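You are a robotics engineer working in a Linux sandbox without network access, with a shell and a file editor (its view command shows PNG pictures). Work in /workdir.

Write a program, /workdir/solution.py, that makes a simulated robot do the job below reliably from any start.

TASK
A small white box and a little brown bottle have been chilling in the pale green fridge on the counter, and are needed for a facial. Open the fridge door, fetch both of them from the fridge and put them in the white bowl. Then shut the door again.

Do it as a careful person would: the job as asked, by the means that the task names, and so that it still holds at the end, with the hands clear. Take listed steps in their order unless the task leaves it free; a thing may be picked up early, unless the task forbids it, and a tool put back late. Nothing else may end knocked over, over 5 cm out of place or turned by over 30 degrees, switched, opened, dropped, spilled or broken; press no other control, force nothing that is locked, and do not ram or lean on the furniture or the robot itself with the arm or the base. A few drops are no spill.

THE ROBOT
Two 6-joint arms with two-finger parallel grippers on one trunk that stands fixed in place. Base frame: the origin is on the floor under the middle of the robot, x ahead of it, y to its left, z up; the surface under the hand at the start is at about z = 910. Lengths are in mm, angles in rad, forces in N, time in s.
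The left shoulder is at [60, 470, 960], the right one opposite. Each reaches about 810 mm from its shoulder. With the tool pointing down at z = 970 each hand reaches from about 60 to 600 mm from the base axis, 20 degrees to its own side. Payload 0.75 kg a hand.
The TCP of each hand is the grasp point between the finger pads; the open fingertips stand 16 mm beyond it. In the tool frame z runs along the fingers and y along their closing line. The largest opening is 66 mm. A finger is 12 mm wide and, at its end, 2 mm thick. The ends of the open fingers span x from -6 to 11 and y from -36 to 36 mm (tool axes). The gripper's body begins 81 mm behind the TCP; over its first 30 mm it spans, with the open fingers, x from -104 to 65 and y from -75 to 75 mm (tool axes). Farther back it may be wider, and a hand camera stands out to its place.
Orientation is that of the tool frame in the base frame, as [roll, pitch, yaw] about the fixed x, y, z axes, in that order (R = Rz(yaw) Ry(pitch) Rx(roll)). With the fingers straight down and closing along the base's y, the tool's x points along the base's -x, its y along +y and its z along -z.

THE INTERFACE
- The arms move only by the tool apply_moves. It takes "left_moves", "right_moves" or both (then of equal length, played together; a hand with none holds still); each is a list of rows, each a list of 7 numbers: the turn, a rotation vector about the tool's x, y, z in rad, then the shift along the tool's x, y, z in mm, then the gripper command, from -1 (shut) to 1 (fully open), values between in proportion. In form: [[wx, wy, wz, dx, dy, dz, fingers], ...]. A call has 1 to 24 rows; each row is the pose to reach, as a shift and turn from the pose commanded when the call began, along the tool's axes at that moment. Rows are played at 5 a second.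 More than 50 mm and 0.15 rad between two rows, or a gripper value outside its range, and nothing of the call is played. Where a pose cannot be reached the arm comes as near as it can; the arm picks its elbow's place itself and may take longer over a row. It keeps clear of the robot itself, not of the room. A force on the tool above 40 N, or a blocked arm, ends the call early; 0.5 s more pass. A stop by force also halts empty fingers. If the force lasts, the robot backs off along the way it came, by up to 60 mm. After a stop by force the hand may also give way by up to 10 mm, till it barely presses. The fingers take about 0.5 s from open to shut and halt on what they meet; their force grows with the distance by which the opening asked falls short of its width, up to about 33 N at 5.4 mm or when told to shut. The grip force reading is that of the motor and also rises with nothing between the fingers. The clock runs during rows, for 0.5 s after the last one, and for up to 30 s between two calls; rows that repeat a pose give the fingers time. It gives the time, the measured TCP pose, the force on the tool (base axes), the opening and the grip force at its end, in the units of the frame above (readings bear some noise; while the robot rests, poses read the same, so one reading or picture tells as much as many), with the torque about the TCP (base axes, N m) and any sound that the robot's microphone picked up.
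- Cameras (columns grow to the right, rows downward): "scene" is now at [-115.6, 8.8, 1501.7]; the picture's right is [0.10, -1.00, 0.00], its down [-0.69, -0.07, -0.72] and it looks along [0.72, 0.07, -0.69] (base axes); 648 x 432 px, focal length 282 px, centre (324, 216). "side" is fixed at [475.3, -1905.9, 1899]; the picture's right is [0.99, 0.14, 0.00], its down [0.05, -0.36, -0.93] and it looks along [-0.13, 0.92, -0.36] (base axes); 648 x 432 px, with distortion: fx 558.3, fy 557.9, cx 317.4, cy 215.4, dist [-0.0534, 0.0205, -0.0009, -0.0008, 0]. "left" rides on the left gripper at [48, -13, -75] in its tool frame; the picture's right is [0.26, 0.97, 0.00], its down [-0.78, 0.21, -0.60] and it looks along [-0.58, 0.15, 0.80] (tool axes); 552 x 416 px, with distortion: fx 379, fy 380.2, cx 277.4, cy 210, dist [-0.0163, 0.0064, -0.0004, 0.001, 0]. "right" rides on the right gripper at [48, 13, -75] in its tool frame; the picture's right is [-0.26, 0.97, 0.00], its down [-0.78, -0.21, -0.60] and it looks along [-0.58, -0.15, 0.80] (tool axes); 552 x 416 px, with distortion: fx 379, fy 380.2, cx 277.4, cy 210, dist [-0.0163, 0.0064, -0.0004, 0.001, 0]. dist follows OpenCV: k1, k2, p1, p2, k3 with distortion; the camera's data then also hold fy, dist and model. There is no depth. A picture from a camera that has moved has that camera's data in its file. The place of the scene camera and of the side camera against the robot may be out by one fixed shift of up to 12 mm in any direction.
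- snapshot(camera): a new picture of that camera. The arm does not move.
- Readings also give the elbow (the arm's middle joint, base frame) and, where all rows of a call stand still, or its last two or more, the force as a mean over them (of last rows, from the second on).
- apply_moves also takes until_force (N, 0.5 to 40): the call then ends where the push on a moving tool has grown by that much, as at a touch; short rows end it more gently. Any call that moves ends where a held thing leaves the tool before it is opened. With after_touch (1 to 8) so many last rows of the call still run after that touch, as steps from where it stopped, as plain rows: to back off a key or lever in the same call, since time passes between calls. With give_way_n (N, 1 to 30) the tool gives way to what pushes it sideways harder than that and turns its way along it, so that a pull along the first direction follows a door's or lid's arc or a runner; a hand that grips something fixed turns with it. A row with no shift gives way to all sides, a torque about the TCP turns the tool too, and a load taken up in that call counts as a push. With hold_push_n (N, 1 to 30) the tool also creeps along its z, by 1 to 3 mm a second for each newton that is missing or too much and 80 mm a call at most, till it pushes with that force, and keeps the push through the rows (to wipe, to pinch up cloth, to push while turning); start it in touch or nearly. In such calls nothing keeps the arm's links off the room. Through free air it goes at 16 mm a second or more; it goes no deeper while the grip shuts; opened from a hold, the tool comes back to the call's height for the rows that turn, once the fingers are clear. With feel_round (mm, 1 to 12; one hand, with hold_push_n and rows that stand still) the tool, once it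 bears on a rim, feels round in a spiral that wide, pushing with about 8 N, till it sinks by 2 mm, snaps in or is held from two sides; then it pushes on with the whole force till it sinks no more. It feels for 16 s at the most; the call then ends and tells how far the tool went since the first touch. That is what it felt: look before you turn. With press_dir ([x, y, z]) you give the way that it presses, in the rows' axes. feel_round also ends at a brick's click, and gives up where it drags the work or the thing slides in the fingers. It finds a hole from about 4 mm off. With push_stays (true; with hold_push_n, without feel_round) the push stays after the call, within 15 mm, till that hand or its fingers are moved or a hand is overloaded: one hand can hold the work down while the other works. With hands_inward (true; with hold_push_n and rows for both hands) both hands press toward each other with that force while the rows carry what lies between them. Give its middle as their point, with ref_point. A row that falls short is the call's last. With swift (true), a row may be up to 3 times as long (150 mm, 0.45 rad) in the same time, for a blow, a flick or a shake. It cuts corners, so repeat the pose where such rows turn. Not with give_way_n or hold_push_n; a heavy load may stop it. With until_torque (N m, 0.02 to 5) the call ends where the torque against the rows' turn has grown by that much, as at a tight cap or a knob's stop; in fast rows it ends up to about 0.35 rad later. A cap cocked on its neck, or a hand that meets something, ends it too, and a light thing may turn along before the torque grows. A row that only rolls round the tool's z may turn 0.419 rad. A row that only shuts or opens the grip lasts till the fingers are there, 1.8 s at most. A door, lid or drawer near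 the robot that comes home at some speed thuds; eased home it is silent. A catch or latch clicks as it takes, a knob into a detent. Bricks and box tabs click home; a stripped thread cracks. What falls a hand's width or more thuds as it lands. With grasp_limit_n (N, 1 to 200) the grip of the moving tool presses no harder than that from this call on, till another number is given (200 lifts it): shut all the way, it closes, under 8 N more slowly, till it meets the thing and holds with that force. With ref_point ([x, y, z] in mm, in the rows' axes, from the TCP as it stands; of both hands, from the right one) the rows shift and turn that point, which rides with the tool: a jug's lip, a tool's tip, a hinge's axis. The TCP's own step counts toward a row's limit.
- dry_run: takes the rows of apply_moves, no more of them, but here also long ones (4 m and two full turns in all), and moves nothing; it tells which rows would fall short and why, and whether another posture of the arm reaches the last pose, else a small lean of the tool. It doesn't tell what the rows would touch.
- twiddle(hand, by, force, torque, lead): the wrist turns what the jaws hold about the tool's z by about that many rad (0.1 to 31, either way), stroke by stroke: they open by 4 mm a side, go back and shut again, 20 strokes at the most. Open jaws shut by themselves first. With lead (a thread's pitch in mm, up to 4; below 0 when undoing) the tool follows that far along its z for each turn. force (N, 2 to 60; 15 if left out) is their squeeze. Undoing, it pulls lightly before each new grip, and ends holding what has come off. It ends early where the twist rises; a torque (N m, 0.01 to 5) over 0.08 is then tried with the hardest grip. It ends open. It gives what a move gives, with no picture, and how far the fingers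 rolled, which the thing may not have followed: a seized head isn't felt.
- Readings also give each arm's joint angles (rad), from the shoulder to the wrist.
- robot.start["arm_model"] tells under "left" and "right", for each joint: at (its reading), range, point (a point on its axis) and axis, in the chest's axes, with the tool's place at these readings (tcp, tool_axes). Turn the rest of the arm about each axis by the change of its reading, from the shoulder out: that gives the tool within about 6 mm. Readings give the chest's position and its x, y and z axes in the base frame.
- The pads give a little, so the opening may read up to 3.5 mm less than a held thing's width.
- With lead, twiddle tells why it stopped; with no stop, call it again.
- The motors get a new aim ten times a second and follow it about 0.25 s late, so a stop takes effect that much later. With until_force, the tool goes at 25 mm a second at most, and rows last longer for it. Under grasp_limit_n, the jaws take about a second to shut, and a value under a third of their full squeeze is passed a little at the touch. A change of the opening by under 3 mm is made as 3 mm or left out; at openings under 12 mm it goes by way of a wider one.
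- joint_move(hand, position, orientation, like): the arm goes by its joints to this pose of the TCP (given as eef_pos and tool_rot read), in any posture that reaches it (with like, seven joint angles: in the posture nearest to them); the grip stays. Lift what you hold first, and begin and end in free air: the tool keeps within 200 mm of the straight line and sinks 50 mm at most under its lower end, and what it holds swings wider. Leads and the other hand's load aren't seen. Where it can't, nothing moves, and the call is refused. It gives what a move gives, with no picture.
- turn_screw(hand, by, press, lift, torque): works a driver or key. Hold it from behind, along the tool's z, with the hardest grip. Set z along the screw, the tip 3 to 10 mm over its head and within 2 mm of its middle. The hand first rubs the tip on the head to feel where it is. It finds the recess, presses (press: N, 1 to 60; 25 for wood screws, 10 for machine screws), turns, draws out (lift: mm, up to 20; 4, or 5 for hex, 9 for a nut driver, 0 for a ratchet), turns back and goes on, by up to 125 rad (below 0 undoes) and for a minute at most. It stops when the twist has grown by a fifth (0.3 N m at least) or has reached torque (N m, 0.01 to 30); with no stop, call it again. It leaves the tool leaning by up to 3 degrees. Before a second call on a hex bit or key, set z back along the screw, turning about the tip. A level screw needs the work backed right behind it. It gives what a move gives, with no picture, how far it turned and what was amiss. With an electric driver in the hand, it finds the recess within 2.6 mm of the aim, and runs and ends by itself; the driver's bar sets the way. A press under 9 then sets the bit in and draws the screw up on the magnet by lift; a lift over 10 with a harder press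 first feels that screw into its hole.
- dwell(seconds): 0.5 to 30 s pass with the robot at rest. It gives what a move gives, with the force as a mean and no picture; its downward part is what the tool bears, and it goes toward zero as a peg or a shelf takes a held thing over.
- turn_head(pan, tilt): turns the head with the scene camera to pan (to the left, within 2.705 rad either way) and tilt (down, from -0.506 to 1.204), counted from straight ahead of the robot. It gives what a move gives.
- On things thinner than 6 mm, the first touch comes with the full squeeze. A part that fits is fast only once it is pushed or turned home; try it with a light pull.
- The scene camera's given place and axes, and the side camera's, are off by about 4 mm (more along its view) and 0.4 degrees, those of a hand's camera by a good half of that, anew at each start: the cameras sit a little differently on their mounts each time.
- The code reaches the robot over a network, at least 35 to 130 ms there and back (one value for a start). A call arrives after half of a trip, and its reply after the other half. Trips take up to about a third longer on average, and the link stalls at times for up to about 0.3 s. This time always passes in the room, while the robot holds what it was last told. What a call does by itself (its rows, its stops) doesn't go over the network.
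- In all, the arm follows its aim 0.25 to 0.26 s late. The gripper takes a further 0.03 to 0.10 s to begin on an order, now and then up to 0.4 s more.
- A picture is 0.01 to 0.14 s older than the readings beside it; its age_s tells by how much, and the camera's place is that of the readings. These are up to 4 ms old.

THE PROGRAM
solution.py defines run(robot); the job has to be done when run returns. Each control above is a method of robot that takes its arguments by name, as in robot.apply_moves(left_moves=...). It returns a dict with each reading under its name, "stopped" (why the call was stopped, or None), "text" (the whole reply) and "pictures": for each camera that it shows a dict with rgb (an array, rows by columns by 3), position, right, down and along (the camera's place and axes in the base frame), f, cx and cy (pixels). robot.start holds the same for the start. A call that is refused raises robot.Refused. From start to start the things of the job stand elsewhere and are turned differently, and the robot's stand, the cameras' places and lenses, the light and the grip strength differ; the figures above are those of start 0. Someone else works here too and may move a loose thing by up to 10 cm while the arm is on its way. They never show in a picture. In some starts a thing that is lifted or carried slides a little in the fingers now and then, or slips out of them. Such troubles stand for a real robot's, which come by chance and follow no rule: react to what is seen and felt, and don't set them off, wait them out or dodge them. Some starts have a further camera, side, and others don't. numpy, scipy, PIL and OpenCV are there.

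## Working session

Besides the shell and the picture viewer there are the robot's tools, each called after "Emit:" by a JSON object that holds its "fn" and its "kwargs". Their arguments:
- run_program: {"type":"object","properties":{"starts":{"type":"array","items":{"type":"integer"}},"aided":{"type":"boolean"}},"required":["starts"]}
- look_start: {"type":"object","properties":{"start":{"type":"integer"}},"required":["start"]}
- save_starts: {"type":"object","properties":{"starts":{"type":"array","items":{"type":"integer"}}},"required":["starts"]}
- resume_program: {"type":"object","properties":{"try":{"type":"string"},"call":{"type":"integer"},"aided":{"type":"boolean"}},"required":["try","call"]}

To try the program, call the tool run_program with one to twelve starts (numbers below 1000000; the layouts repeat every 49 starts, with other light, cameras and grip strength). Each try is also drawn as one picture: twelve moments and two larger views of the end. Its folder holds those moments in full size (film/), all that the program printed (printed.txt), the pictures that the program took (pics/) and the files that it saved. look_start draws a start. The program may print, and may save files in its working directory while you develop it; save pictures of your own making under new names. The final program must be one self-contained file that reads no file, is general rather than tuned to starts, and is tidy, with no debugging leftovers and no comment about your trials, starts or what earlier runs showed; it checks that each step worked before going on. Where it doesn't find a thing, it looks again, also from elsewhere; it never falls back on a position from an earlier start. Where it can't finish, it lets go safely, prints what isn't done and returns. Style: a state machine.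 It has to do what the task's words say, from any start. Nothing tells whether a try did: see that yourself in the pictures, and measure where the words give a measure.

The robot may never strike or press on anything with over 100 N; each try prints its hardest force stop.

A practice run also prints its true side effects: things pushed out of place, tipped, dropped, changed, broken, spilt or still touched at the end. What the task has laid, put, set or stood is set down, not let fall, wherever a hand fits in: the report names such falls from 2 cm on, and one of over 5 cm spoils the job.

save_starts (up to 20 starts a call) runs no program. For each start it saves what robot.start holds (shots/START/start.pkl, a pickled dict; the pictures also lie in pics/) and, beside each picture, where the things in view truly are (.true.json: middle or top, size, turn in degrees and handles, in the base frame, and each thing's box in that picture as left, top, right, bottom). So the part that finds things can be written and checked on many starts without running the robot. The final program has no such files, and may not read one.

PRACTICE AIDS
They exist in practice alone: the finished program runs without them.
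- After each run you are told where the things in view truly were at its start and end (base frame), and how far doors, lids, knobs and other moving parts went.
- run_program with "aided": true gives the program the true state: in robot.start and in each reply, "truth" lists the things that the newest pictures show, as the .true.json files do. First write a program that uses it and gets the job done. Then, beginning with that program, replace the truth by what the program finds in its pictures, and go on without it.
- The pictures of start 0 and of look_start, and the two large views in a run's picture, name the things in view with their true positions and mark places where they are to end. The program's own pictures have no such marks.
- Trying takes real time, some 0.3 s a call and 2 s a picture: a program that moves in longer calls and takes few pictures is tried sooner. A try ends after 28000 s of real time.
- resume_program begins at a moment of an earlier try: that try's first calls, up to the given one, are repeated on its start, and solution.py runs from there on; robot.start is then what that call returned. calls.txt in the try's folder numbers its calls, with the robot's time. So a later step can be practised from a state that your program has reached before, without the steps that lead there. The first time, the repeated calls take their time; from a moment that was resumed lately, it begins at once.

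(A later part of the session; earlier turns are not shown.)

View /workdir/m.png

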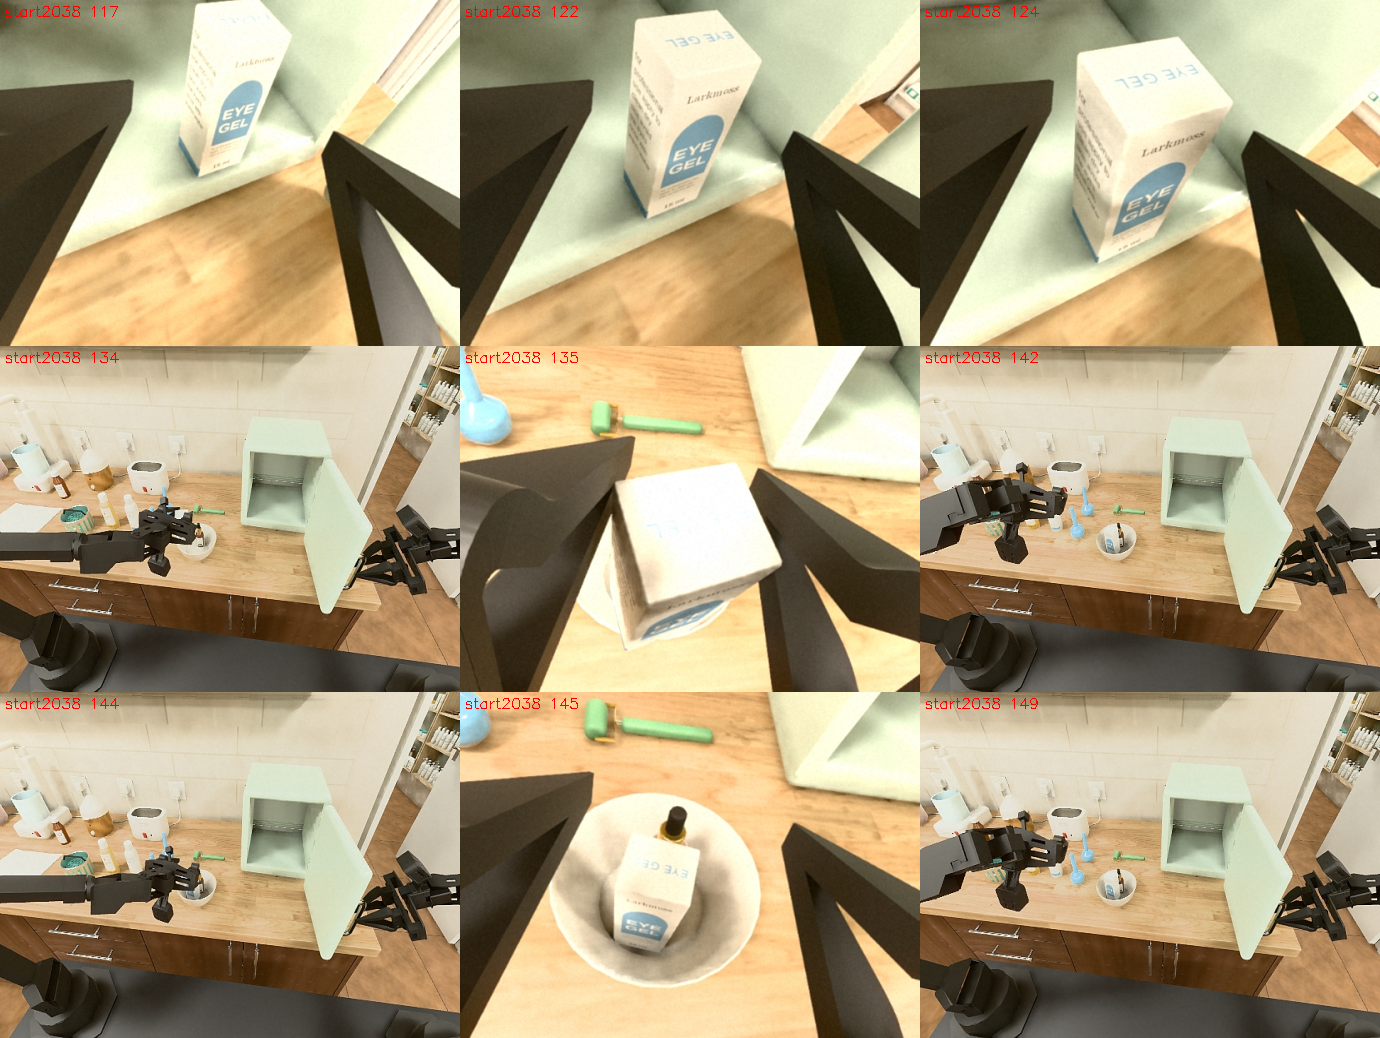

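```bash
cd /workdir && wc -l src/* && sed -n 1,420p src/d_job*
```

```text
   79 src/a_head.py
  276 src/b_vision.py
  175 src/c_arm.py
  942 src/d_job.py
   44 src/z_dev.py
 1516 total

# ---------------------------------------------------------------- room for the hand

FRIDGE_BLOCKS = [((-140, 110, 0), (140, 135, 310)), ((-140, -135, 0), (140, -110, 310)),
                 ((-140, -135, 0), (140, 135, FRIDGE_FLOOR)), ((-140, -135, 285), (140, 135, 310)),
                 ((-130, -110, 186), (140, 110, 194)), ((110, -135, 0), (140, 135, 310))]
HAND_BODY = np.concatenate([grid((-20, 20), span(75, 15), (-81, -96, -111)), cuboid((40, -30, -88), (65, 30, -68)),
                            grid(np.linspace(-104, -50, 7), span(22, 22), (-90, -81)), cuboid((-111, -22, -116), (-75, 22, -96)),
                            lathe([(35, -130), (35, -165), (35, -200)], 8)])


def finger_points(opening):
    return np.array([(x * a, y * (opening / 2 + b), z) for x in (-1, 1) for y in (-1, 1)
                     for a, b, z in ((6, 2, 16), (14, 9, 0), (21, 16, -16), (28, 22, -32), (25, 28, -60))])


def gap_to_block(points, low, high):
    beyond = np.maximum(np.subtract(low, points), np.subtract(points, high))
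    return (np.linalg.norm(np.maximum(beyond, 0), axis=1) + np.minimum(beyond.max(1), 0)).min()


def gap_to_column(points, radius, low, high):
    beyond = np.c_[np.linalg.norm(points[:, :2], axis=1) - radius, np.maximum(low - points[:, 2], points[:, 2] - high)]
    return (np.linalg.norm(np.maximum(beyond, 0), axis=1) + np.minimum(beyond.max(1), 0)).min()


def height_over_bowl(points):
    """How far points, given from the bowl's foot, could sink before one meets the bowl or the counter."""
    surface = np.interp(np.linalg.norm(points[:, :2], axis=1), (42, 50, 60, 67, 73, 80), (BOWL_FLOOR, 14, 31, BOWL_HEIGHT, BOWL_HEIGHT, 0))
    return (points[:, 2] - surface).min()


# ---------------------------------------------------------------- the two things to fetch

class Item:
    """A thing to fetch. It is taken near its top, by fingers that lean toward its foot; lying, it may be taken by either end."""

    def __init__(self):
        self.pose = self.way_out = None
        self.inside, self.in_bowl = True, False
        self.false_leads = []

    @property
    def lying(self):
        return self.pose.lean > 45

    @property
    def astray(self):
        """Whether it has been moved and is neither in the bowl nor seen in the fridge."""
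        return bool(self.way_out) and not self.in_bowl and not (self.pose and self.inside)

    @property
    def opening(self):
        return WIDE if self.pose is None else min(WIDE, self.snug_opening + 6 * self.lying)

    def grip_pose(self, pose, around, lean, roll):
        if self.lying:
            rot = turn(pose.rot[:, 2], roll) @ tool(bearing(-pose.rot[:, 2]) + around, 90 - lean)
            return pose.at(UP * self.grip_height * (1 if abs(around) < 90 else -1)) - rot[:, 2] * (5 + abs(roll) / 5), rot
        rot = pose.rot @ tool(around, lean, 180)
        return pose.at(UP * self.grip_height) + rot[:, 2] * self.depth(lean), rot

    def misfit(self, around):
        """What speaks against coming from this side."""
        if not self.lying:
            return self.misfit_standing(around)
        aslant = abs((around + 90) % 180 - 90)
        return 0.15 * aslant + 100 * (aslant > 30) + self.misfit_head_down * (abs(around) > 90)

    def is_held(self, width):
        return self.widths[0] < width < self.widths[1]

    def untried(self, spots, lying):
        """Those of the spots where it hasn't been sought in vain."""
        for lead in self.false_leads:
            if (lead.lean > 45) == lying:
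                spots = spots[np.linalg.norm(spots - lead.pos, axis=1) > 40]
        return spots


class Bottle(Item):
    name, hull, in_hand = 'bottle', FLASK, BOTTLE
    radius, half_width, half_height, off_middle = 15, 14.5, 46.5, 25
    grip_height, snug_opening, squeeze, widths = 20.5, 46, 15, (5, 32)
    misfit_head_down, rolls = 20, (0, -15, 15)

    def depth(self, lean):
        """Steep fingers stop short, so that they hold the collar and not the sloping shoulder."""
        return 3 - 0.4 * max(0, lean - 35)

    def model(self, inside, lying, from_foot=False):
        return BOTTLE_FROM_FOOT if from_foot else BOTTLE

    def least_share(self):
        return 0.33 if self.lying else 0.42

    def has_colour(self, cool, red):
        return red > 0.22

    def headings(self, step):
        return [0]

    def headings_in_hand(self, width, around):
        return [0]

    def misfit_standing(self, around):
        return 0


class Box(Item):
    name, hull, in_hand = 'box', CARTON, [('white', LID), ('paper', CARTON), ('blue', LABEL)]
    radius, half_width, half_height, off_middle = 22, 16.5, 52.5, 17.5
    grip_height, snug_opening, squeeze, widths = 33.5, WIDE, 8, (26, 51)
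    misfit_head_down, rolls = 0, (0,)

    def depth(self, lean):
        return 6

    def model(self, inside, lying, from_foot=False):
        faces = [('white' if inside else 'pale', CARTON)]
        return faces + [('blue', LABEL)] if inside and not lying else faces

    def least_share(self):
        return 0.42 if self.inside else 0.65

    def has_colour(self, cool, red):
        return (cool > 0.25) & (red < -0.08)

    def headings(self, step):
        return span(48, step)

    def headings_in_hand(self, width, around):
        return [0, 7] if width < 39 else span(16, 8) - around

    def misfit_standing(self, around):
        return 0.05 * abs((around + 45) % 90 - 45)


# ---------------------------------------------------------------- the job

AJAR, HANDOVER, DOOR_OPEN = 8.0, 28.0, 95.0
HEAD_POSES = ((0.12, 0.7), (-0.05, 0.62), (0.35, 0.8), (0.12, 0.5))
WAITING = vec(280, 300, 1200), tool(-5, 30, 180)
LYING = [spin(a) @ turn((0, 1, 0), 90) for a in range(0, 360, 15)]


class Job:
    """The states are the methods from `survey` on; each returns the name of the next one."""

    def __init__(self, robot):
        self.robot = robot
        self.left, self.right = Arm(robot, 'left'), Arm(robot, 'right')
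        self.items = [Bottle(), Box()]
        self.item = self.plan = self.held = self.beside_bottle = None
        self.fridge = self.bowl = self.bowl_at_first = self.before = None
        self.bowl_shift = self.item_shift = self.bowl_slid = vec(0, 0, 0)
        self.askew = LEVEL
        self.angle = 0.0
        self.on_handle, self.lifted = None, False
        self.fetching = self.pulling = self.door_is_shut = True
        self.tries = Counter()

    # -- looking with the head

    def overview(self):
        view = View(self.robot.snapshot(camera='scene')['pictures']['scene'])
        for link in self.left.links() + self.right.links():
            view.hide_black(link)
        return view

    def overviews(self):
        """The usual picture, then others with the head turned elsewhere."""
        yield self.overview()
        for pan, tilt in HEAD_POSES[1:]:
            self.robot.turn_head(pan=pan, tilt=tilt)
            view = self.overview()
            self.robot.turn_head(pan=HEAD_POSES[0][0], tilt=HEAD_POSES[0][1])
            yield view

    def see_bowl(self, view, reach=130):
        """Find the bowl. Where it is partly hidden, a fit from its last place may be truer than a fresh search."""
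        guess = self.bowl or Pose(vec(420, 230, COUNTER))
        finds = [find_on_counter(view, BOWL, guess, distance, 0) for distance in (reach, 0)]
        bowl, share, score = max(finds, key=lambda found: found[1] * (found[2] > 0.3))
        log('   see_bowl', bowl.pos, 'q%.2f s%.2f' % (share, score))
        if share > 0.6 and score > 0.3:
            self.bowl = bowl
        return self.bowl is bowl

    def fit_cabinet(self, view, *angles):
        """The fridge's pose and the share of its outline that agrees, leaving out the door at these angles."""
        view = view.copy()
        for angle in angles:
            view.hide(door_pose(self.fridge, angle).at(DOOR[0][1]))
        fridge, share, score = find_on_counter(view, CABINET if min(angles) > 50 else CABINET[:1], self.fridge, 50, 20)
        log('   see_cabinet', fridge.pos, round(fridge.yaw, 1), 'q%.2f s%.2f' % (share, score))
        return fridge, share if score > 0.17 else 0

    def see_cabinet(self, view):
        fridge, share = self.fit_cabinet(view, self.angle)
        if share > (0.33 if self.angle > 50 else 0.55):
            self.fridge = fridge
        return self.fridge is fridge

    def see_door(self):
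        """Measure the door's angle; the hands have to be away from it. The hinge is taken to have stayed, unless it plainly hasn't."""
        for view in self.overviews():
            guess = door_pose(self.fridge, self.angle)
            rough, _ = search(view, DOOR, guess.pos[None], [spin(a) @ guess.rot for a in span(45, 1)], spacing=4)
            door, share = fit(view, DOOR, rough, (1.5, 1.5, 0.7), (0.2, 0.2, 3), (5, 4, 3, 2.5))
            moved, moved_share, _ = find_on_counter(view, DOOR, guess, 35, 30)
            log('   see_door', door.pos, round(door.yaw, 1), 'q%.2f' % share, 'free', moved.pos, round(moved.yaw, 1), 'q%.2f' % moved_share)
            if moved_share > max(share + 0.12, 0.35):
                door, share, self.angle = moved, moved_share, moved.yaw - self.fridge.yaw
                self.see_cabinet(view)
                self.fridge = Pose(door.pos - self.fridge.rot @ HINGE, self.fridge.rot)
            if share > 0.35:
                self.angle = door.yaw - self.fridge.yaw
                self.see_bowl(view)
                return
        raise Trouble("I can't see the door")

    def see_in_fridge(self, view, item):
        spots = item.untried(self.fridge.at(grid(np.arange(-132, 80, 4), span(96, 3), [FRIDGE_FLOOR + item.half_height])), False)
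        model = item.model(True, False)
        pose, score = search(view, model, spots, [self.fridge.rot], gap=1.5, spacing=2.5)
        log('   see_in_fridge', item.name, pose.pos, 's%.2f' % score)
        item.pose, item.inside = fit(view, model, pose, (5, 5, 0.5), (0.1, 0.1, 0.1), (2, 1.5))[0] if score > 0.28 else None, True

    def see_anywhere(self, view, item, gap, shift=0):
        """Ways in which the item may be standing or lying, on the counter or the fridge's floor: merit, pose, and whether inside."""
        view.hide(self.bowl.at(BOWL[0][1]) + shift, int(gap))
        for other in self.items:
            if other is not item and other.pose:
                view.hide(other.pose.at(other.hull) + shift, int(gap))
        counter = grid(np.arange(220, 700, 4), np.arange(-320, self.bowl.pos[1] + 160, 4), [COUNTER])
        local = self.fridge.local(counter)
        counter = counter[(np.abs(local[:, :2]) > (150, 145)).any(1) & (local[:, 0] > COUNTER_EDGE - 20) & (local[:, 0] < 0)]
        floor = self.fridge.at(grid(np.arange(-136, 80, 4), span(96, 4), [FRIDGE_FLOOR]))
        leads = []
        for inside, surface in ((False, counter), (True, floor)):
            for lying, height, turns in ((True, item.half_width, LYING), (False, item.half_height, [spin(a) for a in item.headings(15)])):
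                spots, model = item.untried(surface + UP * height, lying) + shift, item.model(inside, lying)
                spots = spots[view.shows(spots)]
                if len(spots):
                    pose, score = search(view, model, spots, turns, gap, 2 * gap)
                    share = fit(view, model, pose, (6, 6, 4), (4, 4, 6), (1.5 * gap, gap, max(1.5, gap / 2)))[1]
                    log('   see_anywhere', item.name, inside, lying, len(spots), pose.pos, pose.rot[:, 2], 's%.2f q%.2f' % (score, share))
                    poses = [pose]
                    if lying and item.hull is FLASK:
                        near = spots[np.linalg.norm(spots - pose.pos, axis=1) < 50]
                        end_for_end = [spin(180 + a) @ pose.rot for a in span(45, 15)]
                        poses.append(search(view, model, near, end_for_end, gap, 2 * gap)[0])
                    leads += [(min(share, 2 * score) + 0.05 * lying, pose.moved(-shift), inside) for pose in poses]
        return sorted((lead for lead in leads if lead[0] > 0.55), key=lambda lead: -lead[0])

    # -- the door

    def bowl_in_way(self):
        """How far the bowl reaches into the door's sweep."""
        from_hinge = self.fridge.local(self.bowl.pos) - HINGE
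        return DOOR_SWEEP + BOWL_RADIUS + 2 - np.hypot(*from_hinge[:2]) if from_hinge[0] < 20 else 0

    @property
    def outward(self):
        """The way to pull the shut door: a little toward the handle's side, so that the fridge doesn't turn."""
        return spin(-12) @ -self.fridge.rot[:, 0]

    def handle(self, angle):
        door = door_pose(self.fridge, angle)
        return Pose(door.at(BAR), door.rot)

    def door_grip(self, arm, angle):
        """The hand's pose on the handle at this angle of the door.

        To pull, the left hand comes from the side and has a finger behind the bar, which would slip out of a straight pinch.
        To push, it comes from the front and higher up, clear of the filled bowl.
        """
        if arm is self.right:
            heading, pitch = next((pair for pair in ((20, 20), (25, 15), (30, 12), (35, 8))
                                   if arm.stretch(self.handle(0).pos, tool(*pair)) < 577), (40, 5))
            rot, up, depth = tool(heading + (85 - heading) * angle / DOOR_OPEN, pitch + (38 - pitch) * min(1, angle / 40)), -5, -1
        elif self.pulling:
            rot, up, depth = tool(self.fridge.yaw - 58 + 0.65 * angle, 30 + 0.18 * angle), 0, 3
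        else:
            rot, up, depth = tool(self.fridge.yaw - 8 + 0.7 * angle, 15), 10, -1
        return self.handle(angle).pos + arm.shift + UP * up + rot[:, 2] * depth, rot

    def sight_handle(self, arm):
        """Learn where the handle is in this arm's readings: how far off from a distance, then how far aside and up from close by.

        A faint outline is believed once two looks agree on it.
        """
        handle, earlier = self.handle(self.angle), None
        from_side = arm is self.left and self.pulling
        rot = self.door_grip(arm, self.angle)[1]
        ahead, level_view = unit(flat(rot[:, 2])), tool(bearing(rot[:, 2]), 36)
        for back in (230, 200, 170, 140):
            spot = handle.pos + flat(arm.shift) - ahead * back + UP * 10
            log('   far look', back, 'leeway %.0f' % arm.leeway(spot, level_view))
            if arm.leeway(spot, level_view) < 0 and back > 140:
                continue
            arm.move(spot, level_view, step=45, opening=WIDE, rest=1)
            seen, plain = find_handle(arm.look(), handle.moved(flat(arm.shift)), 32, 60, from_side)
            log('   handle far', seen.pos - handle.pos, 'q%.2f' % plain)
            if plain > 1 or plain > 0.6 and earlier and np.linalg.norm(seen.pos - earlier.pos) < 15:
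                arm.shift, enough = flat(seen.pos - handle.pos), min(0.92, plain - 0.1)
                break
            earlier = seen
        else:
            raise Trouble("I can't see the handle")
        for back, reach in ((100, 36), (60, 12)):
            pos, rot = self.door_grip(arm, self.angle)
            arm.move(pos - rot[:, 2] * back, rot, rest=1)
            arm.settle()
            view, guess = arm.look(), handle.moved(arm.shift)
            seen, plain = find_handle(view, guess, 0, reach, from_side)
            if plain > enough:
                aside = np.cross(UP, unit(flat(seen.pos - view.pos)))
                arm.shift = flat(arm.shift) + aside * (aside @ (seen.pos - guess.pos)) + UP * np.clip(0.8 * (seen.pos - handle.pos)[2], -15, 15)
            log('   handle near', seen.pos - handle.pos, 'q%.2f' % plain, 'shift', arm.shift)

    def take_handle(self, arm):
        """Grip the handle, and fit the hand's arc to where the fingers have come to rest."""
        fresh = self.on_handle is not arm
        if not fresh and arm.opening == 0:
            return self.check_handle(arm)
        if fresh:
            self.leave_handle()
            arm.park()
            self.sight_handle(arm)
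            pos, rot = self.door_grip(arm, self.angle)
            from_side = arm is self.left and self.pulling
            pos = pos - self.handle(self.angle).rot[:, 0] * 2.5 * from_side
            arm.move(pos - rot[:, 2] * 25, step=20, opening=27 if from_side else 30, rest=1)
            arm.settle()
            self.on_handle = arm
            arm.try_follow([(pos, rot)], step=12)
        arm.grip(0, grasp_limit_n=200)
        self.check_handle(arm)
        axes = self.handle(self.angle).rot
        miss = flat(arm.pos - self.door_grip(arm, self.angle)[0]) @ axes
        if not fresh:
            self.angle -= np.degrees(miss[0] / BAR[1])
        arm.shift, arm.lead = arm.shift + axes @ (miss * (fresh, 1, 0)), UP * arm.lead[2]
        log('   anchor', miss, 'shift', arm.shift, 'angle %.1f' % self.angle)

    def check_handle(self, arm):
        if not 5 < arm.width < 16:
            raise Trouble('the handle is not between the fingers')

    def leave_handle(self):
        arm, self.on_handle = self.on_handle, None
        if arm:
            arm.relax()
            arm.grip(32)
            clear = arm.goal - arm.goal_rot[:, 2] * 90 + UP * 20
            out = flat(clear - arm.shoulder)
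            drawn_in = clear - unit(out) * max(0, np.linalg.norm(out) - 470) + UP * 50
            arm.try_follow([(pos, arm.goal_rot) for pos in (arm.goal - arm.goal_rot[:, 2] * 35, clear, drawn_in)], step=20)
            arm.park()

    def soft_way(self, arm):
        """The part of a pull on the shut door that lies across the arm, where the arm is a soft spring."""
        across = unit(np.cross(UP, arm.pos - arm.shoulder))
        return across * (across @ self.outward)

    def draw_steadily(self, arm):
        """Raise the pull on the handle till the door comes.

        The arm is stiff along its length and soft across it, so each of the two parts of the pull is raised in its own way.
        """
        start, out = arm.pos.copy(), -self.fridge.rot[:, 0]
        pos, rot = self.door_grip(arm, self.angle)
        inward = unit(flat(arm.shoulder - pos))
        across = np.cross(inward, UP)
        draw, swivel = 2.0, 0.0
        for k in range(20):
            arm.try_follow([arm.swivelled(pos + inward * draw, rot, swivel)])
            log('   advance %.1f R %.1f T %.1f draw %.1f swivel %.1f' % ((arm.pos - start) @ out, -arm.force @ inward, -arm.force @ across, draw, swivel))
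            if (arm.pos - start) @ out > 10 + abs(swivel):
                break
            pull, wish = -arm.force @ inward, min(20 + 1.4 * k, np.sqrt(max(0, 35 ** 2 - (arm.force @ across) ** 2)))
            draw += -1.5 if arm.stopped else np.clip((wish - pull) / 6, -1.5, 2.5)
            if pull > wish - 9:
                swivel += 0.45 * self.soft_way(arm) @ across
        for angle, part in ((4, 0.5), (6, 0.2)):
            arm.try_follow([arm.swivelled(*self.door_grip(arm, angle), swivel * part)], step=8)

    def tug(self, arm):
        """Give the handle a short, brisk pull, which the fridge's own mass resists."""
        pos, rot = self.door_grip(arm, self.angle)
        arm.try_follow([(pos + self.outward * (32 + 4 * self.tries['catch']), rot)], step=48)

    def unlatch(self, arm):
        """Pull the door off its catch, and see that the fridge itself has stayed put."""
        start = arm.pos.copy()
        before, share_before = self.fit_cabinet(self.overview(), 0, AJAR)
        (self.tug if self.tries['catch'] else self.draw_steadily)(arm)
        self.tries['catch'] += 1
        arm.try_follow([self.door_grip(arm, AJAR)], step=8)
        self.check_handle(arm)
        view = self.overview()
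        after, share_after = self.fit_cabinet(view, 0, AJAR)
        self.see_bowl(view)
        self.angle = AJAR
        slid = min(share_before, share_after) > 0.45 and np.linalg.norm(after.pos - before.pos) > 10
        log('   slid %.1f' % np.linalg.norm(after.pos - before.pos), 'came %.1f' % ((start - arm.pos) @ self.fridge.rot[:, 0]))
        if slid or (start - arm.pos) @ self.fridge.rot[:, 0] < 15:
            self.swing(arm, 0)
            raise Trouble('the door sticks')

    def swing(self, arm, angle):
        while abs(angle - self.angle) > 0.1:
            end = self.angle + np.clip(angle - self.angle, -32, 32)
            arm.follow([self.door_grip(arm, a) for a in np.linspace(self.angle, end, 9)[1:]], step=25)
            self.angle = end
            self.check_handle(arm)

    def press_home(self, arm):
```

```bash
cd /workdir && cat src/a_head* src/c_arm*
```

```text
"""Fetch the bottle and the box from the little fridge, stand them in the bowl, shut the door.

The head camera finds things roughly; each hand then finds them again with its own camera,
because a hand truly lies some way from where its motors say it is. Lengths are in mm and
angles in degrees.
"""
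import copy
from collections import Counter

import cv2
import numpy as np
from scipy.ndimage import gaussian_filter1d
from scipy.spatial.transform import Rotation


# ---------------------------------------------------------------- geometry

def vec(*values):
    return np.array(values, float)


def unit(v):
    return v / np.linalg.norm(v)


def flat(v):
    return vec(v[0], v[1], 0)


def turn(axis, degrees):
    return Rotation.from_rotvec(np.asarray(axis, float) * np.radians(degrees)).as_matrix()


def spin(degrees):
    return turn(UP, degrees)


def bearing(v):
    return np.degrees(np.arctan2(v[1], v[0]))


def tool(heading, pitch, roll=0):
    """Tool axes for fingers that point along a heading and down from level by pitch."""
    return spin(heading) @ turn((0, 1, 0), 90 + pitch) @ spin(roll)


def span(half, step):
    """Steps from -half to half, zero among them."""
    return step * np.arange(-(half // step), half // step + 1)


def grid(*axes):
    return np.stack(np.meshgrid(*axes, indexing='ij'), -1).reshape(-1, len(axes)).astype(float)


def cuboid(low, high):
    return grid(*zip(low, high))


def rounded(low, high, radius):
    ways = np.array([unit(w) for w in grid(*[(-1, 0, 1)] * 3) if w.any()])
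    corners = cuboid(np.add(low, radius), np.subtract(high, radius))
    return (corners[:, None] + radius * ways).reshape(-1, 3)


def lathe(profile, sides=24):
    a = np.linspace(0, 2 * np.pi, sides, endpoint=False)
    return np.concatenate([np.c_[r * np.cos(a), r * np.sin(a), np.full(sides, z)] for r, z in profile])


def tube(centres, radius):
    ball = lathe([(radius * np.cos(a), radius * np.sin(a)) for a in np.linspace(-np.pi / 2, np.pi / 2, 7)], 12)
    return (np.array(centres, float)[:, None] + ball).reshape(-1, 3)


UP = vec(0, 0, 1)
LEVEL = np.eye(3)
COUNTER = 910.0


# ---------------------------------------------------------------- arms

UPPER_ARM, FOREARM, HAND = np.hypot(60, 300), 300.0, 200.0
CRANK = np.arctan2(60, 300)
FULL_STRETCH = 604.0
WIDE = 66.0
SAG = vec(0, 0, 4)
CAMERA, SIGHT = vec(48, -13, -75), vec(-0.58, 0.15, 0.8)


class Trouble(Exception):
    """A step did not work; the text tells how."""


class Arm:
    """One arm. Its poses are in its own readings: the head camera's frame plus `shift`.

    `goal` is where the hand should be, and `aim`, which is the goal plus `lead`, is what the motors are told.
    """

    def __init__(self, robot, side):
        self.robot, self.side = robot, side
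        self.sign = 1 if side == 'left' else -1
        self.shoulder = vec(60, 470 * self.sign, 960)
        self.home = vec(260, 450 * self.sign, 1200), tool(0, 75)
        self.lead, self.shift, self.opening = SAG, vec(0, 0, 0), WIDE
        self.heard_click = False
        self.read(robot.start)
        self.stay()

    def read(self, reply):
        self.pos = np.array(reply[self.side + '_eef_pos'], float)
        self.rot = Rotation.from_euler('xyz', reply[self.side + '_tool_rot']).as_matrix()
        self.force = np.array(reply[self.side + '_contact_force'], float)
        self.elbow = np.array(reply[self.side + '_elbow'], float)
        self.angles = np.array(reply[self.side + '_joint angles'], float)
        self.width = reply[self.side + '_grip_width']
        self.stopped = reply.get('stopped')
        self.fell_short = 'out of reach' in reply.get('text', '')
        self.heard_click |= any('heard' in line and 'click' in line for line in reply.get('text', '').splitlines())

    def stay(self):
        """After a stop the robot aims at where the hand is."""
        self.aim, self.goal, self.goal_rot = self.pos.copy(), self.pos - self.lead, self.rot.copy()

    def links(self):
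        """Convex lumps that the arm stays within."""
        ends = ((self.shoulder, 100), (self.elbow, 80), (self.pos - self.rot[:, 2] * HAND, 70),
                (self.pos - self.rot[:, 2] * 90, 130), (self.pos, 60))
        balls = [rounded(middle - radius, middle + radius, radius) for middle, radius in ends]
        return [np.r_[a, b] for a, b in zip(balls, balls[1:])]

    def wrist(self, pos, rot):
        return pos - rot[:, 2] * HAND - self.shoulder

    def stretch(self, pos, rot):
        return np.linalg.norm(self.wrist(pos, rot))

    def joints(self, pos, rot):
        """Joint angles (rad) with the elbow up and the wrist bent the usual way."""
        w = self.wrist(pos, rot)
        bend = np.arccos(np.clip((w @ w - UPPER_ARM ** 2 - FOREARM ** 2) / (2 * UPPER_ARM * FOREARM), -1, 1))
        lean = np.arctan2(np.hypot(w[0], w[1]), w[2]) - np.arctan2(FOREARM * np.sin(bend), UPPER_ARM + FOREARM * np.cos(bend))
        m = (spin(bearing(w)) @ turn((0, 1, 0), np.degrees(lean + bend))).T @ rot
        s = -self.sign
        return vec(s * np.radians(bearing(w)), lean - CRANK, 0, bend + CRANK, s * np.arctan2(m[1, 2], m[0, 2]),
                   np.arccos(np.clip(m[2, 2], -1, 1)), s * np.arctan2(m[2, 1], -m[2, 0]))

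    def pose_at(self, q):
        """The inverse of `joints`."""
        s = -self.sign
        upper, lower = (Rotation.from_euler('ZY', (s * q[0], lean)) for lean in (q[1] + CRANK, q[1] + q[3]))
        rot = (lower * Rotation.from_euler('ZYZ', (s * q[4], q[5], s * q[6]))).as_matrix()
        return self.shoulder + upper.apply(UP * UPPER_ARM) + lower.apply(UP * FOREARM) + rot[:, 2] * HAND, rot

    def leeway(self, pos, rot):
        """How far the pose is from the ends of the arm's reach and joints, and from a straight wrist, roughly in mm."""
        q = self.joints(pos, rot)
        return min(0.6 * (600 - self.stretch(pos, rot)), 60 * (q[5] - 0.3), 60 * (2.15 - q[5]), 120 * (3.02 - abs(q[6])))

    def within_reach(self, pos, rot):
        w = self.wrist(pos, rot)
        return pos - unit(w) * max(0, np.linalg.norm(w) - FULL_STRETCH)

    def swivelled(self, pos, rot, degrees):
        """The pose after a turn of the whole arm about its shoulder."""
        return self.shoulder + spin(degrees) @ (pos - self.shoulder), spin(degrees) @ rot

    def try_follow(self, poses, step=30, opening=None, rest=0, **options):
        """Go through the poses in straight lines. False if the robot stopped on the way, or could not get near the last."""
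        if opening is not None:
            self.opening = min(opening, WIDE)
        path, pos0, rot0 = [], self.aim, self.goal_rot
        for pos, rot in poses:
            pos = self.within_reach(pos + self.lead, rot)
            swing = Rotation.from_matrix(rot0.T @ rot).as_rotvec()
            n = int(max(np.linalg.norm(pos - pos0) / step, np.linalg.norm(swing) / 0.12)) + 1
            path += [(pos0 + (pos - pos0) * f, rot0 @ Rotation.from_rotvec(swing * f).as_matrix())
                     for f in np.arange(1, n + 1) / n]
            pos0, rot0 = pos, rot
        path += path[-1:] * rest
        self.goal = np.array(poses[-1][0], float)
        while path:
            part, path = path[:24], path[24:]
            axes = self.goal_rot.T
            rows = [[*Rotation.from_matrix(axes @ rot).as_rotvec().tolist(), *(axes @ (pos - self.aim)).tolist(),
                     float(self.opening / WIDE * 2 - 1)] for pos, rot in part]
            self.read(self.robot.apply_moves(**{self.side + '_moves': rows}, **options))
            if self.stopped:
                self.stay()
                return False
            if self.fell_short:
                self.aim, self.goal_rot = self.pos + SAG, self.rot.copy()
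                return np.linalg.norm(self.pos - self.goal) < 25
            self.aim, self.goal_rot = part[-1]
        return True

    def follow(self, poses, **options):
        self.try_follow(poses, **options)
        if self.stopped:
            raise Trouble(f'the {self.side} arm was stopped: {self.stopped}')

    def move(self, pos, rot=None, **options):
        self.follow([(pos, self.goal_rot if rot is None else rot)], **options)

    def settle(self, tolerance=2.5, tries=2):
        """In free air, aim past the goal by as much as the soft joints fall short of it."""
        for _ in range(tries):
            miss = self.within_reach(self.goal, self.goal_rot) - self.pos
            if np.linalg.norm(miss) < tolerance:
                break
            self.lead = np.clip(self.lead + 0.8 * miss, (-9, -9, -8), (9, 9, 18))
            self.try_follow([(self.goal, self.goal_rot)], rest=1)

    def relax(self):
        """Stop pushing sideways."""
        self.lead = UP * self.lead[2]
        self.try_follow([(flat(self.pos) + UP * self.goal[2], self.goal_rot)], step=12, rest=1)

    def grip(self, opening, **options):
        self.try_follow([(self.goal, self.goal_rot)], opening=opening, rest=1, **options)

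    def travel(self, pos, rot, **options):
        """Go to a pose through free air; by the joints where the wrist has far to turn."""
        self.lead = SAG
        if np.abs(self.joints(pos, rot) - self.angles)[4:].max() < 1.2:
            self.move(pos, rot, step=45, **options)
        if np.linalg.norm(self.pos - pos) > 35 or np.trace(self.rot.T @ rot) < 2.9:
            try:
                self.joint_move(pos, rot)
            except self.robot.Refused:
                self.follow([self.pose_at(q) for q in np.linspace(self.joints(self.pos, self.rot), self.joints(pos, rot), 12)], step=45)

    def joint_move(self, pos, rot):
        self.read(self.robot.joint_move(hand=self.side, position=(pos + self.lead).tolist(), like=self.joints(pos, rot).tolist(),
                                        orientation=Rotation.from_matrix(rot).as_euler('xyz').tolist()))
        if self.stopped:
            self.stay()
            raise Trouble(f'the {self.side} arm was stopped: {self.stopped}')
        self.aim, self.goal, self.goal_rot = pos + self.lead, pos.copy(), rot

    def park(self):
        self.travel(*self.home, opening=WIDE)

    def vantage(self, target, rot, distance):
        """Where the hand has to be for its camera to face the target from that far."""
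        return target - rot @ ((CAMERA + SIGHT * distance) * (1, self.sign, 1))

    def look(self, past_fingers=True):
        view = View(self.robot.snapshot(camera=self.side)['pictures'][self.side])
        if past_fingers:
            view.hide_fingers(self.pos, self.rot, self.width)
        return view
```

```bash
cd /workdir && sed -n 420,700p src/d_job.py
```

```text
    def press_home(self, arm):
        """Ease the door on till its catch clicks, or till something holds the hand back."""
        soft = self.soft_way(arm)
        for k in range(13):
            if arm.heard_click or np.linalg.norm(flat(arm.pos - arm.goal)) > 32:
                break
            pos, rot = self.door_grip(arm, max(4.5 - 1.2 * k, -5))
            if not arm.try_follow([(pos - soft * 5 * max(0, k - 2), rot)]):
                break
        self.angle = 0.0

    # -- the items

    def wanted(self):
        return [item for item in self.items if self.fetching and not item.in_bowl and self.tries[item.name] < 7]

    def filled(self):
        return any(item.in_bowl for item in self.items)

    def holding(self):
        return self.item is not None and self.left.opening == 0 and self.item.is_held(self.left.width)

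    def room(self, pos, rot, item):
        """How far the left hand at this pose stays from everything but the item and what it rests on."""
        fingers = Pose(pos, rot).at(finger_points(item.opening))
        fingers[:, 2] += 14 * item.lying * (fingers[:, 2] < item.pose.pos[2] + 5)
        points = np.r_[fingers, Pose(pos, rot).at(HAND_BODY)]
        local = self.fridge.local(points)
        gaps = [gap_to_block(local, *block) for block in FRIDGE_BLOCKS]
        gaps += [gap_to_block(door_pose(self.fridge, self.angle).local(points), (0, 0, 0), (26, 267, 310)),
                 gap_to_column(self.bowl.local(points), BOWL_RADIUS, 0, BOWL_HEIGHT), points[:, 2].min() - COUNTER]
        gaps += [gap_to_column(other.pose.local(points), other.radius, -other.half_height, other.half_height)
                 for other in self.items if other is not item and other.pose]
        return min(gaps)

    def plan_grip(self, item):
        """The best way to take the item: its merit, the margin it leaves, and the fingers' way round it, lean and roll about it."""
        def rated(around, lean, roll):
            pos, rot = item.grip_pose(item.pose, around, lean, roll)
            offsets = (0,) if item.inside else (0, -rot[:, 2] * 40, UP * 120)
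            reach = min(self.left.leeway(pos + self.item_shift + offset, rot) for offset in offsets)
            if reach < -10:
                return -100, -100
            room = min(self.room(pos - rot[:, 2] * back, rot, item) + back / 20 for back in (0, 20, 40, 70))
            margin = min(reach, 16, room if item.inside else room - 8)
            over_counter = BOWL_FLOOR + item.half_height + item.grip_height + (HAND_BODY @ tool(0, lean, 180)[2]).min()
            cramped = 1.5 * max(0, 3 - margin) + 0.4 * max(0, 22 - over_counter)
            return margin - cramped - item.misfit(around) - 0.03 * abs(lean - 20) - 0.3 * abs(roll), margin

        sides = [around for around in range(-180, 180, 5) if item.misfit(around) < 99]
        leans = np.r_[np.arange(7.5, 35, 2.5), np.arange(35, 76, 5)]
        return max((*rated(*way), *way) for way in grid(sides, leans, item.rolls if item.lying else [0]))

    def bowl_hems_in(self, item):
        """Whether the item is close beside the bowl, on the fridge's side, and the bowl is empty and can yield."""
        apart = flat(self.bowl.pos - item.pose.pos)
        beside = not item.inside and 0.5 * np.linalg.norm(apart) < apart @ self.fridge.rot[:, 1] < 150
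        return beside and not self.filled() and not self.tries['make_room'] and self.bowl_in_way() > -90

    def over_bowl(self, lean):
        """The hand's axes over the bowl, and the level way in which its fingers point."""
        heading = bearing(self.bowl.pos - self.left.shoulder) + 25
        return tool(heading, lean, 180), spin(heading)[:, 0]

    def spot_bowl(self, view):
        """Learn from the left hand's picture where the bowl is in that hand's readings, and how the hand is askew.

        Past a held item only a short arc of the rim shows; an unexpected tilt of it needs better evidence.
        """
        arm, rim = self.left, self.bowl.moved(UP * BOWL_HEIGHT)
        seen, share = find_near(view, RIM, rim.moved(self.bowl_shift), 45)
        unexpected = self.holding() and Pose(seen.pos, self.askew.T @ seen.rot).lean > 3.5
        if share < (0.8 if unexpected else 0.6):
            return None
        self.bowl_shift, self.askew = arm.pos + (seen.pos - arm.pos) @ seen.rot - rim.pos, seen.rot
        log('   spot_bowl', self.bowl_shift, Rotation.from_matrix(seen.rot).as_rotvec() * 57.3, 'q%.2f' % share)
        return seen

    def look_at(self, target, pitch, distance):
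        arm = self.left
        rot = tool(bearing(target - arm.shoulder) + 25, pitch, 180)
        arm.move(arm.vantage(target + self.bowl_shift, rot, distance), rot, step=45, opening=WIDE, rest=1)
        return arm.look()

    def sight_item(self, view, guess, inside, reach):
        """The item's pose in a picture from the left hand, and the share of its outline that agrees."""
        item, lying = self.item, guess.lean > 45
        model = item.model(inside, lying, unit(guess.pos - view.pos) @ guess.rot[:, 2] > 0.6)
        turns = [spin(a) for a in (0, -12, 12)] if lying else [LEVEL]
        return find_near(view, model, guess, reach, turns, 10 if lying or item.hull is CARTON else 0.1)

    def sight_bowl(self):
        """Look into the bowl with the empty hand. Gives the picture and the rim's pose in it."""
        arm = self.left
        rot, ahead = self.over_bowl(25)
        for back, up in ((45, 160), (70, 200), (20, 240)):
            arm.move(self.bowl.pos + self.bowl_shift - ahead * back + UP * up, rot, step=40, opening=WIDE, rest=1)
            self.see_bowl(self.overview())
            view = arm.look()
            rim = self.spot_bowl(view)
            if rim:
                return view, rim
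        raise Trouble("the hand's camera doesn't show the bowl")

    def slide_bowl(self, way, distance):
        """Slide the bowl with the shut fingers: from within while it is empty, else from outside. Leaves off if it is moved meanwhile."""
        arm, origin = self.left, self.bowl.pos
        rot = tool(bearing(way) % 180 - 90, 85)
        arm.park()
        for height in (230, 290):
            arm.move(arm.vantage(origin + UP * BOWL_HEIGHT, rot, height), rot, step=45, opening=WIDE, rest=1)
            if self.spot_bowl(arm.look()):
                break
        else:
            raise Trouble("the hand's camera doesn't show the bowl")
        start = origin + self.bowl_shift + UP * BOWL_HEIGHT + way * (-92 if self.filled() else 42)
        arm.follow([(start + UP * 100, rot), (start + UP * 35, rot)], opening=0, rest=1)
        still_there = self.see_bowl(self.overview()) and np.linalg.norm(self.bowl.pos - origin) < 12
        if still_there:
            arm.move(start, step=20, rest=1)
            arm.settle()
            arm.lead = arm.lead + UP * 8
            rest = distance
            for _ in range(4):
                arm.move(arm.goal + way * rest, step=6, rest=1)
                seen = self.see_bowl(self.overview())
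                rest = distance - (self.bowl.pos - origin) @ way
                if not (seen and 2.5 < rest < 35):
                    break
        arm.follow([(arm.goal - way * 15, rot), (arm.goal - way * 15 + UP * 120, rot)], step=25)
        arm.park()
        if not any(self.see_bowl(view) for view in self.overviews()):
            raise Trouble("I can't see the bowl")
        if still_there:
            went = self.bowl.pos - origin
            pushed = way * np.clip(went @ way, 0, distance)
            self.bowl_slid = self.bowl_slid + (went if np.linalg.norm(went - pushed) < 30 else pushed)
            log('   bowl slid', self.bowl_slid)

    def bowl_out_of_place(self):
        """Whether the bowl has been slid too far to be left so. There is less leeway once it has also moved otherwise."""
        moved_otherwise = np.linalg.norm(self.bowl.pos - self.bowl_slid - self.bowl_at_first) > 15
        return np.linalg.norm(self.bowl_slid) > (22 if moved_otherwise else 43)

    def see_in_bowl(self, item):
        """See whether the item is in the bowl, and whether the bottle lies across the bowl's floor."""
        view, rim = self.sight_bowl()
        colours = view.colour[view.silhouette(rim.at(RIM[0][1] * (0.94, 0.94, 1))) > view.hidden]
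        r, g, b = (colours - np.median(colours, axis=0)).T
        log('   marks', item.name, item.has_colour(b - r, r - g).sum())
        item.in_bowl = item.has_colour(b - r, r - g).sum() > 150
        if item.in_bowl and item.hull is FLASK:
            floor = Pose(rim.at(UP * (BOWL_FLOOR - BOWL_HEIGHT)), rim.rot)
            _, standing = search(view, BOTTLE, floor.at(grid(span(36, 3), span(36, 3), [item.half_height])), [rim.rot], 5, 10)
            pose, lying = search(view, BOTTLE, floor.at(grid(span(9, 3), span(9, 3), [16])), [rim.rot @ rot for rot in LYING], 5, 10)
            log('   in bowl: standing %.2f lying %.2f' % (standing, lying), pose.rot[:, 2])
            self.beside_bottle = unit(np.cross(UP, pose.rot[:, 2])) if lying > max(standing + 0.05, 0.25) else None

    def free_spot(self, item, yaw):
        """Where the item is to stand, from the bowl's middle: the first in the far half, the second in the near half or beside a lying bottle.

        The box gets a face toward the middle, since a corner would catch on the bottle.
        """
        ahead = self.over_bowl(0)[1]
        if self.beside_bottle is None:
            aslant = (yaw - bearing(ahead) + 45) % 90 - 45
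            return spin(aslant) @ ahead * item.off_middle * (-1 if self.filled() else 1)
        return self.beside_bottle * (29 if self.beside_bottle @ ahead < 0 else -29)

    def carry(self, poses, step):
        """Like following the poses, but on after a slide in the fingers, or a stop by the friction that a stretched arm reads as force."""
        arm = self.left
        for pose in poses:
            for _ in range(12 if arm.stretch(arm.pos, arm.rot) > 570 else 3):
                arrived = arm.try_follow([pose], step=step)
                if not self.item.is_held(arm.width):
                    raise Trouble(f'the {self.item.name} slipped out of the fingers')
                if arrived:
                    break
            else:
                raise Trouble(f'the left arm was held up: {arm.stopped or "out of reach"}')

    def see_held(self, view):
        """The held item's pose in the hand's axes. It may have slid or swung in the fingers, but more likely hasn't."""
        arm, item, (around, lean) = self.left, self.item, self.plan
        hand = Pose(arm.pos, arm.rot)
        last = Pose(hand.at(self.held.pos), arm.rot @ self.held.rot)

        def doubt(pose):
            return 0.003 * (Pose(pose.pos, last.rot.T @ pose.rot).lean + np.linalg.norm(pose.pos - last.pos))

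        model = [(name, part - UP * item.grip_height) for name, part in item.in_hand]
        turns = [arm.rot @ tool(0, lean + a, 180).T @ spin(b) for a in sorted(span(70, 7), key=abs) if -25 < lean + a < 95
                 for b in item.headings_in_hand(arm.width, around)]
        between_pads = hand.at(grid(np.arange(-18, 28, 3), span(3, 3), np.arange(-18, 28, 3)))
        seen, share = best_fit(view, model, between_pads, turns, 9, 4, (4, 4, 4), doubt)
        log('   held', arm.rot.T @ (seen.pos - arm.pos), Rotation.from_matrix(tool(0, lean, 180) @ arm.rot.T @ seen.rot).as_euler('zyx', degrees=True), 'q%.2f' % share)
        head_down = item.hull is FLASK and item.lying and abs(around) > 90
        if share < 0.38 or head_down:
            seen = last
        view.hide(seen.at(item.hull - UP * item.grip_height), 12)
        self.held = Pose(hand.local(seen.pos), arm.rot.T @ seen.rot)
        return Pose(self.held.at(-UP * item.grip_height), self.held.rot)

    def plan_rest(self, held):
        """How to rest the held item in the bowl, as upright as the hand has room for.

        Gives the fingers' lean, the hand's place and the item's pose, both from the bowl's foot.
        """
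        item, plans = self.item, []
        hand = np.r_[finger_points(self.left.width), HAND_BODY]
        for lean in np.arange(13, 80, 1.5):
            rot = self.askew.T @ self.over_bowl(lean)[0]
            pose = Pose(vec(0, 0, 0), rot @ held.rot)
            pose = pose.moved(self.free_spot(item, pose.yaw) * np.clip(1.3 - pose.lean / 30, 0, 1))
            pose = pose.moved(-UP * height_over_bowl(pose.at(item.hull)))
            pos = pose.pos - rot @ held.pos
            plans.append((min(height_over_bowl(Pose(pos, rot).at(hand)), 6) - 0.2 * pose.lean, lean, pos, pose))
        log('   rest', *[(round(p[0], 1), p[1], p[2], round(p[3].lean)) for p in [max(plans, key=lambda plan: plan[0])]])
        return max(plans, key=lambda plan: plan[0])[1:]

    def withdraw(self):
        """Back the left hand out the way it came, and up."""
        arm = self.left
        if arm.pos[2] < WAITING[0][2] - 40:
            back = arm.goal - arm.goal_rot[:, 2] * 90
            if np.hypot(*arm.wrist(back, arm.goal_rot)[:2]) < 170:
                back = arm.goal
            arm.try_follow([(back + UP * 15, arm.goal_rot), (flat(back) + UP * max(back[2] + 15, COUNTER + 230), arm.goal_rot)])
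        if np.linalg.norm(arm.pos - WAITING[0]) > 150:
            arm.try_follow([((arm.goal + WAITING[0] * 2) / 3, arm.goal_rot)], step=45)
        arm.travel(*WAITING)

    # -- states

    def survey(self):
        self.left.park()
        self.right.park()
        self.robot.turn_head(pan=HEAD_POSES[0][0], tilt=HEAD_POSES[0][1])
        for view in self.overviews():
            rough, _, _ = find_on_counter(view, SHUT_FRIDGE, Pose(vec(670, -50, COUNTER)), 260, 0)
            fridge, share, score = find_on_counter(view, SHUT_FRIDGE, rough, 28, 20)
            log('   fridge', fridge.pos, round(fridge.yaw, 1), 'q%.2f s%.2f' % (share, score))
            if share > 0.35 and self.see_bowl(view, 300):
                self.fridge, self.bowl_at_first = fridge, self.bowl.pos
                self.left.travel(*WAITING)
                self.sight_bowl()
                self.left.shift = self.item_shift = self.bowl_shift
                self.withdraw()
                return 'clear_way'
        raise Trouble("I can't see the fridge and the bowl")

    def clear_way(self):
        """Slide the bowl out of the door's sweep, no farther than is needed."""
        for _ in range(5):
            log('   lack %.1f' % self.bowl_in_way())
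            if self.bowl_in_way() <= (1 if self.door_is_shut else 8):
                return 'open_door' if self.wanted() else 'shut_door'
            self.slide_bowl(unit(flat(self.bowl.pos - self.fridge.at(HINGE))), self.bowl_in_way() + 3)
        raise Trouble("the bowl stays in the door's way")

    def open_door(self):
        """The left hand draws the door off its catch; the right one swings it wide and stays by the handle."""
        self.pulling = True
        if self.angle < 6:
            self.angle = 0.0
            self.take_handle(self.left)
            self.unlatch(self.left)
        self.door_is_shut = False
        if self.bowl_in_way() > 8:
            raise Trouble("the bowl is in the door's way")
        if self.angle < HANDOVER - 10:
            self.take_handle(self.left)
            self.swing(self.left, HANDOVER)
            self.leave_handle()
            self.see_door()
            if self.angle < HANDOVER - 10:
                raise Trouble('the door has not come along')
            return 'clear_way'
        if self.angle < DOOR_OPEN - 12:
            self.take_handle(self.right)
```

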